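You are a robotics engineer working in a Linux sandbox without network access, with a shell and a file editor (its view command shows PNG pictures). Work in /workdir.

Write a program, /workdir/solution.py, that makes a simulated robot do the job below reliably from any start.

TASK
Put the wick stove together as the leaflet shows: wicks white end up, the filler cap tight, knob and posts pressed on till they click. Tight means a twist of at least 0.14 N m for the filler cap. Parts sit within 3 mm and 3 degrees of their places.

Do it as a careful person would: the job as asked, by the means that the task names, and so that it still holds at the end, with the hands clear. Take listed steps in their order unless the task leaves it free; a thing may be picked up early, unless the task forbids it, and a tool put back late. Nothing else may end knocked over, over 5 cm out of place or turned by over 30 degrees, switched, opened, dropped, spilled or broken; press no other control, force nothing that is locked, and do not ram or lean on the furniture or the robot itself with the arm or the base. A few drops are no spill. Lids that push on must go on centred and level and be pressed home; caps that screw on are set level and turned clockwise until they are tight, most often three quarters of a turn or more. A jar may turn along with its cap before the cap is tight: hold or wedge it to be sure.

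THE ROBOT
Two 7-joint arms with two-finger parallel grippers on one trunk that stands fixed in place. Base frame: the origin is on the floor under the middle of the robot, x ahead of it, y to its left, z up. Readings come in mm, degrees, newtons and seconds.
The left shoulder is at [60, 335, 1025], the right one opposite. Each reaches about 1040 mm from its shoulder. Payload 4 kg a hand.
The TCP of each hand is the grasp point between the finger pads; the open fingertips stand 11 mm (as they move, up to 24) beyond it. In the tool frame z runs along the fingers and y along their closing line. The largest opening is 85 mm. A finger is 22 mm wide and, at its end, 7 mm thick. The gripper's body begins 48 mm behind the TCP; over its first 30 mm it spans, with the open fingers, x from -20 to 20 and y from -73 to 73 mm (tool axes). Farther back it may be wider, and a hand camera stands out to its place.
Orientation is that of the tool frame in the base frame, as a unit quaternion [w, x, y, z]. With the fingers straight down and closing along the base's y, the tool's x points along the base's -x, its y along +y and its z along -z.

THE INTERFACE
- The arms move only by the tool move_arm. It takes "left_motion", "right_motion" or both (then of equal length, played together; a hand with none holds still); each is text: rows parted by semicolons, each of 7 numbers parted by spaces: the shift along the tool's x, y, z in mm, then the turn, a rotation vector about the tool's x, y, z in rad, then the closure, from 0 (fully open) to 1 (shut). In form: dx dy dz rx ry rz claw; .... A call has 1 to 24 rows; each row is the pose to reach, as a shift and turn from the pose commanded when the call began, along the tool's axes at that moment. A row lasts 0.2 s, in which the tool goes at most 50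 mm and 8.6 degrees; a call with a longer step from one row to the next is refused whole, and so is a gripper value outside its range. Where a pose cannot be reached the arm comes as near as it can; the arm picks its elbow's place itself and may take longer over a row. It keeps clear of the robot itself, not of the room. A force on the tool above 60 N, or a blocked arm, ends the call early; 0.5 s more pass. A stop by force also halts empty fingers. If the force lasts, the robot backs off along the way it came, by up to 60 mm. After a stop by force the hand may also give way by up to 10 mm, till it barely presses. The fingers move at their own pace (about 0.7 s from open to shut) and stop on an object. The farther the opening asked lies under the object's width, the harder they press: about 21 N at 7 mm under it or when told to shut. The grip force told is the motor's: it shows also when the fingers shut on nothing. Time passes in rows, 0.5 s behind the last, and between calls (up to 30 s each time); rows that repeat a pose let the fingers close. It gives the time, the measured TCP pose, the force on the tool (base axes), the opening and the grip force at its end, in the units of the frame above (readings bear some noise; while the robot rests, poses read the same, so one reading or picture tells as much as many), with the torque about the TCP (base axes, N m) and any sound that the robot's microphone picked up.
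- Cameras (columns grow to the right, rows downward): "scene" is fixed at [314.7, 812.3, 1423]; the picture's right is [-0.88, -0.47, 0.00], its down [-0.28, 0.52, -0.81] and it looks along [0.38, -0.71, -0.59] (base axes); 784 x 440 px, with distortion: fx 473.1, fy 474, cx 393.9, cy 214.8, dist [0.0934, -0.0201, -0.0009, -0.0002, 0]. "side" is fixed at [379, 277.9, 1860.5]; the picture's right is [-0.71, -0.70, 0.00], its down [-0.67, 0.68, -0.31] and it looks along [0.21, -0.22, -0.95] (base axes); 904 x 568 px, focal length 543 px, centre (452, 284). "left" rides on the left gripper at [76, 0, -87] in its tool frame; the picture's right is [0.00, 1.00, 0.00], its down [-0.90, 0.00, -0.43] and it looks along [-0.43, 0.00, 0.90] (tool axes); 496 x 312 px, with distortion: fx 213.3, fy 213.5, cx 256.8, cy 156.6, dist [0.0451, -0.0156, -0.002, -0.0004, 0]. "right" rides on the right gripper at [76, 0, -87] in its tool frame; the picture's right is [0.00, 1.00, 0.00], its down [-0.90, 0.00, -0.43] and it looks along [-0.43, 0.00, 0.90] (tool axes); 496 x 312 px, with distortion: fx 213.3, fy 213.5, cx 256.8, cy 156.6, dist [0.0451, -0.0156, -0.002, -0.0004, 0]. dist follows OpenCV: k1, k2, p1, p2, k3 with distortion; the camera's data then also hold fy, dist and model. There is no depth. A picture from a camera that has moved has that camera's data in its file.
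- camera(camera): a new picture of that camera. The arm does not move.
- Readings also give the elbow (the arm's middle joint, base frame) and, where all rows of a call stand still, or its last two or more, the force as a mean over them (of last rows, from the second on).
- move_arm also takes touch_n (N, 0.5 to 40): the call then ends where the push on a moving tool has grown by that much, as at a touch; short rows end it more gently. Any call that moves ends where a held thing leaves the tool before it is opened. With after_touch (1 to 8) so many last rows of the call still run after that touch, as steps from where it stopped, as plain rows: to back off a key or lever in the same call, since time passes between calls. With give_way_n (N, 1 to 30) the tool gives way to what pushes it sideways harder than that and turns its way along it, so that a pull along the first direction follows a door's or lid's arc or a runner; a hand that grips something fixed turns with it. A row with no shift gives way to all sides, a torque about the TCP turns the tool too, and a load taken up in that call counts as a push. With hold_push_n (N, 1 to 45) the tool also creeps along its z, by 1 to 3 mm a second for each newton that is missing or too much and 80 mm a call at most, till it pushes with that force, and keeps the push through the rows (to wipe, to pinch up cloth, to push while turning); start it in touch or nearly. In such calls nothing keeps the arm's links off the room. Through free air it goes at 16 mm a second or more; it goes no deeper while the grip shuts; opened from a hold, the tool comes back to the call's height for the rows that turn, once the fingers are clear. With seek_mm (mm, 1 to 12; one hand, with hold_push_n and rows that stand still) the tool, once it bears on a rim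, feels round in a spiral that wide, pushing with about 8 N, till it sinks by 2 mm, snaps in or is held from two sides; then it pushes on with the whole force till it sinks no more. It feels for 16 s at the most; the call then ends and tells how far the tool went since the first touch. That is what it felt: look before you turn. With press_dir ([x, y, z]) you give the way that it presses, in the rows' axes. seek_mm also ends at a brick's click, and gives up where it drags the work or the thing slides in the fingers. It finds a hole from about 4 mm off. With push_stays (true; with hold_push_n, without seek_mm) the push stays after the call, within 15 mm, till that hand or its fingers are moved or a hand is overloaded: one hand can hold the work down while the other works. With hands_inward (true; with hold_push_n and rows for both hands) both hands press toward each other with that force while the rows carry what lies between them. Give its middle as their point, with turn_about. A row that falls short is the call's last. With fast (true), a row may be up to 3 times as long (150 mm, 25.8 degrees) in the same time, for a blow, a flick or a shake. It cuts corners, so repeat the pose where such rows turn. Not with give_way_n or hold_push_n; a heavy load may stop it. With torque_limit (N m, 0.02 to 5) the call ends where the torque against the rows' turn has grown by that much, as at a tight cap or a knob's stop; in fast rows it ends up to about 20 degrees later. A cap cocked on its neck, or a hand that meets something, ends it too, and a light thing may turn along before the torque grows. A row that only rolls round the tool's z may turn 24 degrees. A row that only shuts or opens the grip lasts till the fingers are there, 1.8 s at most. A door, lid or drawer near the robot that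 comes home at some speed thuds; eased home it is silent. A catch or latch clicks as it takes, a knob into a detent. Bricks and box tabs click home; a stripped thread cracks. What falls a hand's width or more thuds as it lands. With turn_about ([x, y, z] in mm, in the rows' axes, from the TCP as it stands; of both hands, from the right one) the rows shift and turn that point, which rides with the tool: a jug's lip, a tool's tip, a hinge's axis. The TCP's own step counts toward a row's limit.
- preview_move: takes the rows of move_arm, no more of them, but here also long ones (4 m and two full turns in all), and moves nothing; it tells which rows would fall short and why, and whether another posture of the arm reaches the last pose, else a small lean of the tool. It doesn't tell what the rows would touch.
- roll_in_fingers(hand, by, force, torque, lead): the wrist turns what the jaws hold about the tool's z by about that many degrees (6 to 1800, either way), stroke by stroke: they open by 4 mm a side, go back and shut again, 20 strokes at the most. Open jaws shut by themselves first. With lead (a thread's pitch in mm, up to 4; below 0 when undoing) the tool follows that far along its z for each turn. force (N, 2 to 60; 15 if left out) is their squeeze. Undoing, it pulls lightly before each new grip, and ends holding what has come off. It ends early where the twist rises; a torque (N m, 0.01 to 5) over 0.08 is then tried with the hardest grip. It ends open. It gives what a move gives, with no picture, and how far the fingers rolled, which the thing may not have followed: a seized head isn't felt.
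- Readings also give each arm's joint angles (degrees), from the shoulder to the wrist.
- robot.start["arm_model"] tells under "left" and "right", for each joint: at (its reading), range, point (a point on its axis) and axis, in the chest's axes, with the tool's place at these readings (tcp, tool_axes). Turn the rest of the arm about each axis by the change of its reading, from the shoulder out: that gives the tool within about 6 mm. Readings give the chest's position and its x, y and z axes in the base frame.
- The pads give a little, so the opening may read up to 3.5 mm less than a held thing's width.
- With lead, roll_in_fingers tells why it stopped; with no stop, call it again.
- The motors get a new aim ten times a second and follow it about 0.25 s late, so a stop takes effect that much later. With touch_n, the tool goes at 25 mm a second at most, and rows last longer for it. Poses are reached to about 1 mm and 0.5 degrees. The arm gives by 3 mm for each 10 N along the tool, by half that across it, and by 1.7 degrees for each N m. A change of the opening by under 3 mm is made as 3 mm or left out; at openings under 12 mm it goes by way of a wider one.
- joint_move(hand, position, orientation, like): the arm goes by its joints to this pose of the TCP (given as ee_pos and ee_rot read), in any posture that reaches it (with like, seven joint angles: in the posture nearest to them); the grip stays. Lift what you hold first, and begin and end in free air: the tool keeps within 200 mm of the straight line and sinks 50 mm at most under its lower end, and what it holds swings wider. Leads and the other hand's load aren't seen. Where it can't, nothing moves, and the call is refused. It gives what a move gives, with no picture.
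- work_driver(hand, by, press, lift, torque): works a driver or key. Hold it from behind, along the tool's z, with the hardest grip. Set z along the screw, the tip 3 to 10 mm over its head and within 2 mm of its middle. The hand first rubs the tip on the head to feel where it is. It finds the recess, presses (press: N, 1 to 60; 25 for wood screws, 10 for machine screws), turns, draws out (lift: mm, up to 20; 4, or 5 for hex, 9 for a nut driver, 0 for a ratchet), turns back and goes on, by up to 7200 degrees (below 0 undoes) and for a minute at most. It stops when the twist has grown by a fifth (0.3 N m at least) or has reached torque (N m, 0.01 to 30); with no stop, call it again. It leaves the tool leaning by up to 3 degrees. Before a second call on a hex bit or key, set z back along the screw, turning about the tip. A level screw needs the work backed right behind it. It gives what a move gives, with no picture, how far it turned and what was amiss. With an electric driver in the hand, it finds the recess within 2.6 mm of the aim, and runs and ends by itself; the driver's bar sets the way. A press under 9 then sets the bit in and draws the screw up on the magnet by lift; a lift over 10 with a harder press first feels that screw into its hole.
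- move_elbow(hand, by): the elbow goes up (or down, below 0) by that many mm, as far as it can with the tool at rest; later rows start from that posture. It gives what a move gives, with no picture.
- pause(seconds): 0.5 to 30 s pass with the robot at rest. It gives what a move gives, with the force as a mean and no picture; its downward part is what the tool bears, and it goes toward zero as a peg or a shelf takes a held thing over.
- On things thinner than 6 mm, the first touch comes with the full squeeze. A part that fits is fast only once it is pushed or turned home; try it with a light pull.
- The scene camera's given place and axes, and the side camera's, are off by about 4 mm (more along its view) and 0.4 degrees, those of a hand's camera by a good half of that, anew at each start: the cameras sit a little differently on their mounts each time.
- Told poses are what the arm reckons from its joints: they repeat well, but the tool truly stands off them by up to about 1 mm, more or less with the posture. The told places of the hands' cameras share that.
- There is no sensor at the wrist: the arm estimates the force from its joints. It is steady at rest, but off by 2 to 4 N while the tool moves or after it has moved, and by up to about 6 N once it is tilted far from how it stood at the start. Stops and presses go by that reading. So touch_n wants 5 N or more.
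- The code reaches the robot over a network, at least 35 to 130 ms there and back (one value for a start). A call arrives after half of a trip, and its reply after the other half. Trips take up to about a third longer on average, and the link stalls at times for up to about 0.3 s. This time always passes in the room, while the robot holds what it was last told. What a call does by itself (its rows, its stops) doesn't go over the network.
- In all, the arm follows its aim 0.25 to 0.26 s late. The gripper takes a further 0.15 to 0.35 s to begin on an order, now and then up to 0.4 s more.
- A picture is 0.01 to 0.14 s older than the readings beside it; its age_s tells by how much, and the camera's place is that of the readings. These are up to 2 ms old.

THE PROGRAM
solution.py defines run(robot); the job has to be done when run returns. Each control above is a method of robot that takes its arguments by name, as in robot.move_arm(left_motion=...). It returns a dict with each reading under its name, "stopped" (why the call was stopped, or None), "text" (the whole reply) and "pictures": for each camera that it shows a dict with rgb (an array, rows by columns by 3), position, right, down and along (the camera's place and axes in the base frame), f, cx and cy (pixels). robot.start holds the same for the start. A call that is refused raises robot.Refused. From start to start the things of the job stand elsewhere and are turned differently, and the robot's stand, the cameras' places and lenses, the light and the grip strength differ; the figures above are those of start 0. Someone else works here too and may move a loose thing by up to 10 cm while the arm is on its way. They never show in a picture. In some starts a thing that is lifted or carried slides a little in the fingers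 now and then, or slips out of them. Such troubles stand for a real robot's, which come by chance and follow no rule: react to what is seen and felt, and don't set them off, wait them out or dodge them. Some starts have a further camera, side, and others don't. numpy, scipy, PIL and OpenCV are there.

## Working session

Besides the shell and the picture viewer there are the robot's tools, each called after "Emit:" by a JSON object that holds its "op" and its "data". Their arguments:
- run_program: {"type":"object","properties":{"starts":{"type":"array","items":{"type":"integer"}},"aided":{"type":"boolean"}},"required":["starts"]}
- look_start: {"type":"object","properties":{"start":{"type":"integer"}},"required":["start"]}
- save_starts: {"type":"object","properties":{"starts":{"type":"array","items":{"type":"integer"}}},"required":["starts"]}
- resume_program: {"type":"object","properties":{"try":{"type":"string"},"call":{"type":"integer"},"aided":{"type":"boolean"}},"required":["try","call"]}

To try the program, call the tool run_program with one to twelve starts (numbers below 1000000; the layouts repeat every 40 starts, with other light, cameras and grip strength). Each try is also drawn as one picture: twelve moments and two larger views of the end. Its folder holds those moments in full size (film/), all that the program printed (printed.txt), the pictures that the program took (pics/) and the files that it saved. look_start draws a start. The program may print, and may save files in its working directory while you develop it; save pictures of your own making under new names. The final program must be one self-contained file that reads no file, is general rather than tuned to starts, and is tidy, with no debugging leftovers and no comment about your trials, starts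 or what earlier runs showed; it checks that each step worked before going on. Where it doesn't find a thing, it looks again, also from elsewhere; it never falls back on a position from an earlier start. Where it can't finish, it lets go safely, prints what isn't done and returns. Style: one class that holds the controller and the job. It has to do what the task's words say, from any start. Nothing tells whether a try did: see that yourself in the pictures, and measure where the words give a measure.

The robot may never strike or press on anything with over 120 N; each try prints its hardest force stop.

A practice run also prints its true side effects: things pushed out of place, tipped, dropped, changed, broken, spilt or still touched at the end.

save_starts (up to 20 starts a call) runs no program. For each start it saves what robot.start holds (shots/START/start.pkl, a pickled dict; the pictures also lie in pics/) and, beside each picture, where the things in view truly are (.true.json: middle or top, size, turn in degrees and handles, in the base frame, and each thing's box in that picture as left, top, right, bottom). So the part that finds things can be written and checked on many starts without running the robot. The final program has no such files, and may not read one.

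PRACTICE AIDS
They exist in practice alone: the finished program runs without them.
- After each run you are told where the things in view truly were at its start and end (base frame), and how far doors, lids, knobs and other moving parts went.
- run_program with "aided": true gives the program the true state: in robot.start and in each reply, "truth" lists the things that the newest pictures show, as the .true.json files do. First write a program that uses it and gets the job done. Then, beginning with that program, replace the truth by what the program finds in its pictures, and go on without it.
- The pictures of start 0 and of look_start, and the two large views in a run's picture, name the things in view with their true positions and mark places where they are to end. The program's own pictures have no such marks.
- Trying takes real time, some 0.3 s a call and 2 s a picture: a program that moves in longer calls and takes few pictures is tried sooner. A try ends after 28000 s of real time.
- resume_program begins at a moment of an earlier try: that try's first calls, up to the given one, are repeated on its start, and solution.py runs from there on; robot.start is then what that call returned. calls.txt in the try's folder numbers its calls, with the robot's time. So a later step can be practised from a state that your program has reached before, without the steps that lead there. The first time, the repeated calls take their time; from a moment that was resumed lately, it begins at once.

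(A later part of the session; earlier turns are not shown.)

Emit:
{"op": "run_program", "data": {"starts": [85,90,93,98,103,110,117,128], "aided": true}}

```text
start 85: the program ran to its end; ended at 1085 s after 425 calls; force stops 0; side effects: st post1 on the floor; picture: runs/030_start85/film.png
truly, at the start (base frame, mm): stove wick middle [434.0, 420.0, 774.0], turned -90.0 degrees; stove wick middle [434.0, 384.0, 774.0], turned -90.0 degrees; stove wick middle [434.0, 348.0, 774.0], turned -90.0 degrees; stove wick middle [434.0, 312.0, 774.0], turned -90.0 degrees; stove wick middle [474.0, 420.0, 774.0], turned -90.0 degrees; stove wick middle [474.0, 384.0, 774.0], turned -90.0 degrees; stove wick middle [474.0, 348.0, 774.0], turned -90.0 degrees; stove wick middle [474.0, 312.0, 774.0], turned -90.0 degrees; inner chimney middle [516.0, -48.0, 784.0], turned -6.0 degrees; outer chimney middle [708.0, -76.0, 787.0], turned -17.0 degrees; heat shield middle [669.0, -215.0, 794.0], turned -90.0 degrees; flame spreader middle [424.0, -178.0, 755.0], turned -95.0 degrees; pan support middle [646.0, 488.0, 752.0], turned 143.0 degrees; filler cap middle [445.0, 467.0, 750.0], turned -84.0 degrees; wick knob middle [427.0, -310.0, 743.0], turned -176.0 degrees; support post middle [554.0, -180.0, 824.0], turned -90.0 degrees
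truly, at the end (base frame, mm): stove wick middle [434.0, 420.0, 774.0], turned -90.0 degrees; stove wick middle [434.0, 384.0, 774.0], turned -90.0 degrees; stove wick middle [434.0, 348.0, 774.0], turned -90.0 degrees; stove wick middle [434.0, 312.0, 774.0], turned -90.0 degrees; stove wick middle [474.0, 420.0, 774.0], turned -90.0 degrees; stove wick middle [474.0, 384.0, 774.0], turned -90.0 degrees; stove wick middle [474.0, 348.0, 774.0], turned -90.0 degrees; stove wick middle [474.0, 312.0, 774.0], turned -90.0 degrees; inner chimney middle [614.0, 130.0, 891.0], turned -89.0 degrees; outer chimney middle [614.0, 129.0, 894.0], turned 34.0 degrees; heat shield middle [614.0, 130.0, 901.0], turned 4.0 degrees; flame spreader middle [424.0, -178.0, 755.0], turned -95.0 degrees; pan support middle [646.0, 488.0, 752.0], turned 143.0 degrees; filler cap middle [445.0, 467.0, 750.0], turned -84.0 degrees; wick knob middle [566.0, 47.0, 839.0], turned -106.0 degrees; support post middle [659.0, 52.0, 887.0], turned 38.0 degrees
knob: it slipped out of the fingers.
post: it slipped out of the fingers.
post: it slipped out of the fingers.
post: it isn't where it seemed to be.
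post: it is no longer in its place.
post: it slipped out of the fingers.
post: it is no longer in its place.
GAVE UP post
Stopped: the post could not be fitted.
Not done: post, post, pan support.

start 90: the program ran to its end; ended at 946 s after 393 calls; force stops 0; side effects: st post1 on the floor; st post2 on the floor; picture: runs/030_start90/film.png
truly, at the start (base frame, mm): stove wick middle [384.0, 270.0, 774.0], turned -90.0 degrees; stove wick middle [384.0, 234.0, 774.0], turned -90.0 degrees; stove wick middle [384.0, 198.0, 774.0], turned -90.0 degrees; stove wick middle [384.0, 162.0, 774.0], turned -90.0 degrees; stove wick middle [424.0, 270.0, 774.0], turned -90.0 degrees; stove wick middle [424.0, 234.0, 774.0], turned -90.0 degrees; stove wick middle [424.0, 198.0, 774.0], turned -90.0 degrees; stove wick middle [424.0, 162.0, 774.0], turned -90.0 degrees; inner chimney middle [450.0, -434.0, 784.0], turned 175.0 degrees; outer chimney middle [657.0, -214.0, 787.0], turned -1.0 degrees; heat shield middle [595.0, -422.0, 794.0], turned 98.0 degrees; flame spreader middle [431.0, -292.0, 755.0], turned -54.0 degrees; pan support middle [615.0, 261.0, 752.0], turned -16.0 degrees; filler cap middle [443.0, 391.0, 750.0], turned 43.0 degrees; wick knob middle [558.0, -224.0, 750.0], turned -92.0 degrees; support post middle [504.0, -330.0, 824.0], turned -90.0 degrees
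truly, at the end (base frame, mm): stove wick middle [384.0, 270.0, 774.0], turned -90.0 degrees; stove wick middle [384.0, 234.0, 774.0], turned -90.0 degrees; stove wick middle [384.0, 198.0, 774.0], turned -90.0 degrees; stove wick middle [384.0, 162.0, 774.0], turned -90.0 degrees; stove wick middle [424.0, 270.0, 774.0], turned -90.0 degrees; stove wick middle [424.0, 234.0, 774.0], turned -90.0 degrees; stove wick middle [424.0, 198.0, 774.0], turned -90.0 degrees; stove wick middle [424.0, 162.0, 774.0], turned -90.0 degrees; inner chimney middle [564.0, -20.0, 891.0], turned -28.0 degrees; outer chimney middle [564.0, -21.0, 894.0], turned 20.0 degrees; heat shield middle [565.0, -20.0, 901.0], turned -81.0 degrees; flame spreader middle [431.0, -292.0, 755.0], turned -54.0 degrees; pan support middle [615.0, 261.0, 752.0], turned -16.0 degrees; filler cap middle [443.0, 391.0, 750.0], turned 43.0 degrees; wick knob middle [516.0, -103.0, 839.0], turned -62.0 degrees; support post middle [609.0, 58.0, 887.0], turned 14.0 degrees
knob: it slipped out of the fingers.
inner chimney: it slipped out of the fingers.
post: it is no longer in its place.
post: it slipped out of the fingers.
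post: it isn't where it seemed to be.
post: it isn't where it seemed to be.
post: it slipped out of the fingers.
post: it isn't where it seemed to be.
GAVE UP post
Stopped: the post could not be fitted.
Not done: post, post, pan support.

start 93: the program ran to its end; ended at 1225 s after 472 calls; force stops 0; side effects: none; picture: runs/030_start93/film.png
truly, at the start (base frame, mm): stove wick middle [484.0, 320.0, 774.0], turned -90.0 degrees; stove wick middle [484.0, 284.0, 774.0], turned -90.0 degrees; stove wick middle [484.0, 248.0, 774.0], turned -90.0 degrees; stove wick middle [484.0, 212.0, 774.0], turned -90.0 degrees; stove wick middle [524.0, 320.0, 774.0], turned -90.0 degrees; stove wick middle [524.0, 284.0, 774.0], turned -90.0 degrees; stove wick middle [524.0, 248.0, 774.0], turned -90.0 degrees; stove wick middle [524.0, 212.0, 774.0], turned -90.0 degrees; inner chimney middle [455.0, -249.0, 784.0], turned -132.0 degrees; outer chimney middle [620.0, -175.0, 787.0], turned -98.0 degrees; heat shield middle [811.0, -204.0, 793.0], turned 165.0 degrees; flame spreader middle [505.0, -409.0, 752.0], turned 112.0 degrees; pan support middle [702.0, 332.0, 752.0], turned 2.0 degrees; filler cap middle [446.0, 446.0, 750.0], turned 165.0 degrees; wick knob middle [513.0, 99.0, 750.0], turned 128.0 degrees; support post middle [604.0, -280.0, 824.0], turned -90.0 degrees
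truly, at the end (base frame, mm): stove wick middle [484.0, 320.0, 774.0], turned -90.0 degrees; stove wick middle [484.0, 284.0, 774.0], turned -90.0 degrees; stove wick middle [484.0, 248.0, 774.0], turned -90.0 degrees; stove wick middle [484.0, 212.0, 774.0], turned -90.0 degrees; stove wick middle [524.0, 320.0, 774.0], turned -90.0 degrees; stove wick middle [524.0, 284.0, 774.0], turned -90.0 degrees; stove wick middle [524.0, 248.0, 774.0], turned -90.0 degrees; stove wick middle [524.0, 212.0, 774.0], turned -90.0 degrees; inner chimney middle [664.0, 30.0, 891.0], turned 174.0 degrees; outer chimney middle [664.0, 30.0, 894.0], turned -13.0 degrees; heat shield middle [664.0, 30.0, 901.0], turned -135.0 degrees; flame spreader middle [505.0, -409.0, 752.0], turned 112.0 degrees; pan support middle [702.0, 332.0, 752.0], turned 2.0 degrees; filler cap middle [446.0, 446.0, 750.0], turned 165.0 degrees; wick knob middle [585.0, -1.0, 817.0], turned -154.0 degrees; support post middle [574.0, 30.0, 887.0], turned -111.0 degrees
knob: it slipped out of the fingers.
knob: there is no way to take it.
knob: there is no way to take it.
knob: there is no way to take it.
knob: there is no way to take it.
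GAVE UP knob
post: it slipped out of the fingers.
post: it slipped out of the fingers.
post: it slipped out of the fingers.
post: it is out of reach.
post: it is out of reach.
post: it is out of reach.
post: it is out of reach.
GAVE UP post
Stopped: the post could not be fitted.
Not done: post, pan support.

start 98: the program ran to its end; ended at 1295 s after 505 calls; force stops 0; side effects: none; picture: runs/030_start98/film.png
truly, at the start (base frame, mm): stove wick middle [384.0, 270.0, 774.0], turned -90.0 degrees; stove wick middle [384.0, 234.0, 774.0], turned -90.0 degrees; stove wick middle [384.0, 198.0, 774.0], turned -90.0 degrees; stove wick middle [384.0, 162.0, 774.0], turned -90.0 degrees; stove wick middle [424.0, 270.0, 774.0], turned -90.0 degrees; stove wick middle [424.0, 234.0, 774.0], turned -90.0 degrees; stove wick middle [424.0, 198.0, 774.0], turned -90.0 degrees; stove wick middle [424.0, 162.0, 774.0], turned -90.0 degrees; inner chimney middle [379.0, -53.0, 784.0], turned 133.0 degrees; outer chimney middle [732.0, -217.0, 782.0], turned -108.0 degrees; heat shield middle [619.0, -365.0, 794.0], turned -90.0 degrees; flame spreader middle [397.0, -418.0, 755.0], turned 47.0 degrees; pan support middle [579.0, 255.0, 752.0], turned -90.0 degrees; filler cap middle [412.0, 408.0, 750.0], turned 92.0 degrees; wick knob middle [343.0, -239.0, 750.0], turned 101.0 degrees; support post middle [504.0, -330.0, 824.0], turned -90.0 degrees
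truly, at the end (base frame, mm): stove wick middle [384.0, 270.0, 774.0], turned -90.0 degrees; stove wick middle [384.0, 234.0, 774.0], turned -90.0 degrees; stove wick middle [384.0, 198.0, 774.0], turned -90.0 degrees; stove wick middle [384.0, 162.0, 774.0], turned -90.0 degrees; stove wick middle [424.0, 270.0, 774.0], turned -90.0 degrees; stove wick middle [424.0, 234.0, 774.0], turned -90.0 degrees; stove wick middle [424.0, 198.0, 774.0], turned -90.0 degrees; stove wick middle [424.0, 162.0, 774.0], turned -90.0 degrees; inner chimney middle [564.0, -20.0, 891.0], turned 159.0 degrees; outer chimney middle [564.0, -19.0, 894.0], turned -139.0 degrees; heat shield middle [565.0, -20.0, 901.0], turned -71.0 degrees; flame spreader middle [397.0, -418.0, 755.0], turned 47.0 degrees; pan support middle [579.0, 255.0, 752.0], turned -90.0 degrees; filler cap middle [412.0, 408.0, 750.0], turned 92.0 degrees; wick knob middle [516.0, -103.0, 839.0], turned 103.0 degrees; support post middle [797.0, -4.0, 736.0], turned 4.0 degrees
knob: it slipped out of the fingers.
post: it slipped out of the fingers.
post: it isn't where it seemed to be.
post: the hand met something on its way.
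post: it slipped out of the fingers.
post: it slipped out of the fingers.
post: it isn't where it seemed to be.
post: the fingers met something on their way.
post: the fingers met something on their way.
post: the fingers missed it.
GAVE UP post
Stopped: the post could not be fitted.
Not done: post, post, pan support.

start 103: the program ran to its end; ended at 1743 s after 662 calls; force stops 0; side effects: none; picture: runs/030_start103/film.png
truly, at the start (base frame, mm): stove wick middle [534.0, 420.0, 774.0], turned -90.0 degrees; stove wick middle [534.0, 384.0, 774.0], turned -90.0 degrees; stove wick middle [534.0, 348.0, 774.0], turned -90.0 degrees; stove wick middle [534.0, 312.0, 774.0], turned -90.0 degrees; stove wick middle [574.0, 420.0, 774.0], turned -90.0 degrees; stove wick middle [574.0, 384.0, 774.0], turned -90.0 degrees; stove wick middle [574.0, 348.0, 774.0], turned -90.0 degrees; stove wick middle [574.0, 312.0, 774.0], turned -90.0 degrees; inner chimney middle [523.0, 9.0, 784.0], turned -78.0 degrees; outer chimney middle [802.0, -74.0, 787.0], turned -11.0 degrees; heat shield middle [769.0, -215.0, 794.0], turned -90.0 degrees; flame spreader middle [607.0, -66.0, 755.0], turned 69.0 degrees; pan support middle [760.0, 373.0, 752.0], turned 90.0 degrees; filler cap middle [581.0, 476.0, 750.0], turned -54.0 degrees; wick knob middle [476.0, -246.0, 744.0], turned 73.0 degrees; support post middle [654.0, -180.0, 824.0], turned -90.0 degrees
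truly, at the end (base frame, mm): stove wick middle [534.0, 420.0, 774.0], turned -90.0 degrees; stove wick middle [534.0, 384.0, 774.0], turned -90.0 degrees; stove wick middle [534.0, 348.0, 774.0], turned -90.0 degrees; stove wick middle [534.0, 312.0, 774.0], turned -90.0 degrees; stove wick middle [574.0, 420.0, 774.0], turned -90.0 degrees; stove wick middle [574.0, 384.0, 774.0], turned -90.0 degrees; stove wick middle [574.0, 348.0, 774.0], turned -90.0 degrees; stove wick middle [574.0, 312.0, 774.0], turned -90.0 degrees; inner chimney middle [715.0, 130.0, 891.0], turned -113.0 degrees; outer chimney middle [720.0, 131.0, 897.0], turned 35.0 degrees; heat shield middle [714.0, 130.0, 901.0], turned -8.0 degrees; flame spreader middle [607.0, -66.0, 755.0], turned 69.0 degrees; pan support middle [760.0, 373.0, 752.0], turned 90.0 degrees; filler cap middle [581.0, 476.0, 750.0], turned -54.0 degrees; wick knob middle [667.0, 47.0, 839.0], turned 113.0 degrees; support post middle [624.0, 130.0, 887.0], turned -78.0 degrees
knob: it slipped out of the fingers.
post: it slipped out of the fingers.
post: it slipped out of the fingers.
post: it is no longer in its place.
post: it is no longer in its place.
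post: it slipped out of the fingers.
post: it is no longer in its place.
post: it is no longer in its place.
post: the fingers missed it.
post: the fingers missed it.
post: it is no longer in its place.
GAVE UP post
Stopped: the post could not be fitted.
Not done: post, pan support.

start 110: the program ran to its end; ended at 1534 s after 595 calls; force stops 0; side effects: st knob on the floor; picture: runs/030_start110/film.png
truly, at the start (base frame, mm): stove wick middle [484.0, 270.0, 774.0], turned -90.0 degrees; stove wick middle [484.0, 234.0, 774.0], turned -90.0 degrees; stove wick middle [484.0, 198.0, 774.0], turned -90.0 degrees; stove wick middle [484.0, 162.0, 774.0], turned -90.0 degrees; stove wick middle [524.0, 270.0, 774.0], turned -90.0 degrees; stove wick middle [524.0, 234.0, 774.0], turned -90.0 degrees; stove wick middle [524.0, 198.0, 774.0], turned -90.0 degrees; stove wick middle [524.0, 162.0, 774.0], turned -90.0 degrees; inner chimney middle [531.0, -438.0, 784.0], turned -112.0 degrees; outer chimney middle [679.0, -227.0, 787.0], turned -98.0 degrees; heat shield middle [719.0, -365.0, 794.0], turned -90.0 degrees; flame spreader middle [486.0, -170.0, 755.0], turned 44.0 degrees; pan support middle [677.0, 232.0, 752.0], turned -93.0 degrees; filler cap middle [516.0, 426.0, 738.0], turned -8.0 degrees; wick knob middle [428.0, -320.0, 745.0], turned -97.0 degrees; support post middle [604.0, -330.0, 824.0], turned -90.0 degrees
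truly, at the end (base frame, mm): stove wick middle [484.0, 270.0, 774.0], turned -90.0 degrees; stove wick middle [484.0, 234.0, 774.0], turned -90.0 degrees; stove wick middle [484.0, 198.0, 774.0], turned -90.0 degrees; stove wick middle [484.0, 162.0, 774.0], turned -90.0 degrees; stove wick middle [524.0, 270.0, 774.0], turned -90.0 degrees; stove wick middle [524.0, 234.0, 774.0], turned -90.0 degrees; stove wick middle [524.0, 198.0, 774.0], turned -90.0 degrees; stove wick middle [524.0, 162.0, 774.0], turned -90.0 degrees; inner chimney middle [673.0, 11.0, 891.0], turned -144.0 degrees; outer chimney middle [679.0, 12.0, 897.0], turned -66.0 degrees; heat shield middle [675.0, 12.0, 907.0], turned -126.0 degrees; flame spreader middle [486.0, -170.0, 755.0], turned 45.0 degrees; pan support middle [677.0, 232.0, 752.0], turned -93.0 degrees; filler cap middle [516.0, 426.0, 738.0], turned -8.0 degrees; wick knob middle [561.0, -363.0, 8.0], turned -130.0 degrees; support post middle [705.0, -74.0, 887.0], turned 19.0 degrees
knob: it slipped out of the fingers.
knob: it isn't where it seemed to be.
knob: it isn't where it seemed to be.
knob: it isn't where it seemed to be.
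knob: it isn't where it seemed to be.
GAVE UP knob
post: it slipped out of the fingers.
post: it slipped out of the fingers.
post: it doesn't click.
post: it doesn't click.
post: it slipped out of the fingers.
post: it doesn't click.
GAVE UP post
Stopped: the post could not be fitted.
Not done: post, post, pan support.

start 117: the program ran to its end; ended at 1146 s after 464 calls; force stops 0; side effects: none; picture: runs/030_start117/film.png
truly, at the start (base frame, mm): stove wick middle [384.0, 220.0, 774.0], turned -90.0 degrees; stove wick middle [384.0, 184.0, 774.0], turned -90.0 degrees; stove wick middle [384.0, 148.0, 774.0], turned -90.0 degrees; stove wick middle [384.0, 112.0, 774.0], turned -90.0 degrees; stove wick middle [424.0, 220.0, 774.0], turned -90.0 degrees; stove wick middle [424.0, 184.0, 774.0], turned -90.0 degrees; stove wick middle [424.0, 148.0, 774.0], turned -90.0 degrees; stove wick middle [424.0, 112.0, 774.0], turned -90.0 degrees; inner chimney middle [354.0, -6.0, 784.0], turned -144.0 degrees; outer chimney middle [687.0, -261.0, 787.0], turned 10.0 degrees; heat shield middle [619.0, -415.0, 794.0], turned -90.0 degrees; flame spreader middle [384.0, -135.0, 755.0], turned -71.0 degrees; pan support middle [579.0, 205.0, 752.0], turned -90.0 degrees; filler cap middle [444.0, 372.0, 744.0], turned 25.0 degrees; wick knob middle [549.0, -319.0, 750.0], turned -51.0 degrees; support post middle [504.0, -380.0, 824.0], turned -90.0 degrees
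truly, at the end (base frame, mm): stove wick middle [384.0, 220.0, 774.0], turned -90.0 degrees; stove wick middle [384.0, 184.0, 774.0], turned -90.0 degrees; stove wick middle [384.0, 148.0, 774.0], turned -90.0 degrees; stove wick middle [384.0, 112.0, 774.0], turned -90.0 degrees; stove wick middle [424.0, 220.0, 774.0], turned -90.0 degrees; stove wick middle [424.0, 184.0, 774.0], turned -90.0 degrees; stove wick middle [424.0, 148.0, 774.0], turned -84.0 degrees; stove wick middle [424.0, 112.0, 774.0], turned -94.0 degrees; inner chimney middle [564.0, -69.0, 891.0], turned -135.0 degrees; outer chimney middle [565.0, -69.0, 894.0], turned 59.0 degrees; heat shield middle [563.0, -69.0, 901.0], turned -32.0 degrees; flame spreader middle [381.0, -136.0, 755.0], turned -72.0 degrees; pan support middle [564.0, -69.0, 969.0], turned -89.0 degrees; filler cap middle [444.0, 372.0, 744.0], turned 25.0 degrees; wick knob middle [516.0, -153.0, 839.0], turned 9.0 degrees; support post middle [609.0, -148.0, 887.0], turned 50.0 degrees
knob: it slipped out of the fingers.
post: it slipped out of the fingers.
post: it slipped out of the fingers.
post: it slipped out of the fingers.
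The stove is put together.

start 128: the program ran to its end; ended at 764 s after 348 calls; force stops 0; side effects: st post1 on the floor; picture: runs/030_start128/film.png
truly, at the start (base frame, mm): stove wick middle [434.0, 220.0, 774.0], turned -90.0 degrees; stove wick middle [434.0, 184.0, 774.0], turned -90.0 degrees; stove wick middle [434.0, 148.0, 774.0], turned -90.0 degrees; stove wick middle [434.0, 112.0, 774.0], turned -90.0 degrees; stove wick middle [474.0, 220.0, 774.0], turned -90.0 degrees; stove wick middle [474.0, 184.0, 774.0], turned -90.0 degrees; stove wick middle [474.0, 148.0, 774.0], turned -90.0 degrees; stove wick middle [474.0, 112.0, 774.0], turned -90.0 degrees; inner chimney middle [492.0, -373.0, 784.0], turned 68.0 degrees; outer chimney middle [647.0, -268.0, 787.0], turned -53.0 degrees; heat shield middle [669.0, -415.0, 794.0], turned -90.0 degrees; flame spreader middle [467.0, -468.0, 755.0], turned 41.0 degrees; pan support middle [664.0, 244.0, 752.0], turned 166.0 degrees; filler cap middle [402.0, 370.0, 745.0], turned -32.0 degrees; wick knob middle [442.0, 49.0, 750.0], turned -169.0 degrees; support post middle [554.0, -380.0, 824.0], turned -90.0 degrees
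truly, at the end (base frame, mm): stove wick middle [434.0, 220.0, 774.0], turned -90.0 degrees; stove wick middle [434.0, 184.0, 774.0], turned -90.0 degrees; stove wick middle [435.0, 149.0, 774.0], turned -105.0 degrees; stove wick middle [434.0, 112.0, 774.0], turned -90.0 degrees; stove wick middle [474.0, 220.0, 774.0], turned -90.0 degrees; stove wick middle [474.0, 184.0, 774.0], turned -90.0 degrees; stove wick middle [474.0, 148.0, 774.0], turned -90.0 degrees; stove wick middle [473.0, 111.0, 774.0], turned -92.0 degrees; inner chimney middle [614.0, -70.0, 891.0], turned 77.0 degrees; outer chimney middle [613.0, -70.0, 894.0], turned 23.0 degrees; heat shield middle [614.0, -71.0, 901.0], turned -92.0 degrees; flame spreader middle [467.0, -468.0, 755.0], turned 41.0 degrees; pan support middle [664.0, 244.0, 752.0], turned 166.0 degrees; filler cap middle [402.0, 370.0, 745.0], turned -32.0 degrees; wick knob middle [566.0, -153.0, 839.0], turned 157.0 degrees; support post middle [647.0, -219.0, 785.0], turned -11.0 degrees
post: it is no longer in its place.
post: it slipped out of the fingers.
post: the fingers missed it.
post: it slipped out of the fingers.
post: it doesn't click.
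GAVE UP post
Stopped: the post could not be fitted.
Not done: post, post, post, pan support.
```

```bash
cd /workdir; ls; wc -l src/*; ls runs | tail -12
```

```text
base.py
base2.py
both.sh
build.sh
cal0.pkl
cal10.pkl
cal17.pkl
collect.py
dev.py
ed.py
geo.py
h_dev.py
h_drop.py
ims.py
lib.py
m1.py
m2.py
m3.py
m4.py
m5.py
m6.py
m7.py
m8.py
meas.py
mont.py
pics
q1.py
q10.py
q11.py
q12.py
q13.py
q14.py
q2.py
q3.py
q4.py
q5.py
q6.py
q7.py
q8.py
q9.py
runs
rv.py
shots
solution.py
src
start0
stove17.pkl
t1.py
t2.py
t3.py
v
w1.py
w10.py
w11.py
w12.py
w13.py
w14.py
w15.py
w16.py
w17.py
w18.py
w19.py
w2.py
w3.py
w4.py
w5.py
w6.py
w7.py
w8.py
w9.py
x1.py
x2.py
x3.py
x4.py
x5.py
x6.py
x7.py
y1.py
y2.py
y3.py
y4.py
z1.py
z10.py
z11.py
z12.py
z13.py
z14.py
z2.py
z3.py
z4.py
z5.py
z6.py
z7.py
z8.py
z9.py
  161 src/a_geo.py
  168 src/b_models.py
   58 src/c_robot.py
  144 src/d_views.py
  327 src/e_search.py
  239 src/f_plan.py
  648 src/g_job.py
 1745 total
029_start132
029_start136
029_start140
029_start146
030_start103
030_start110
030_start117
030_start128
030_start85
030_start90
030_start93
030_start98
```

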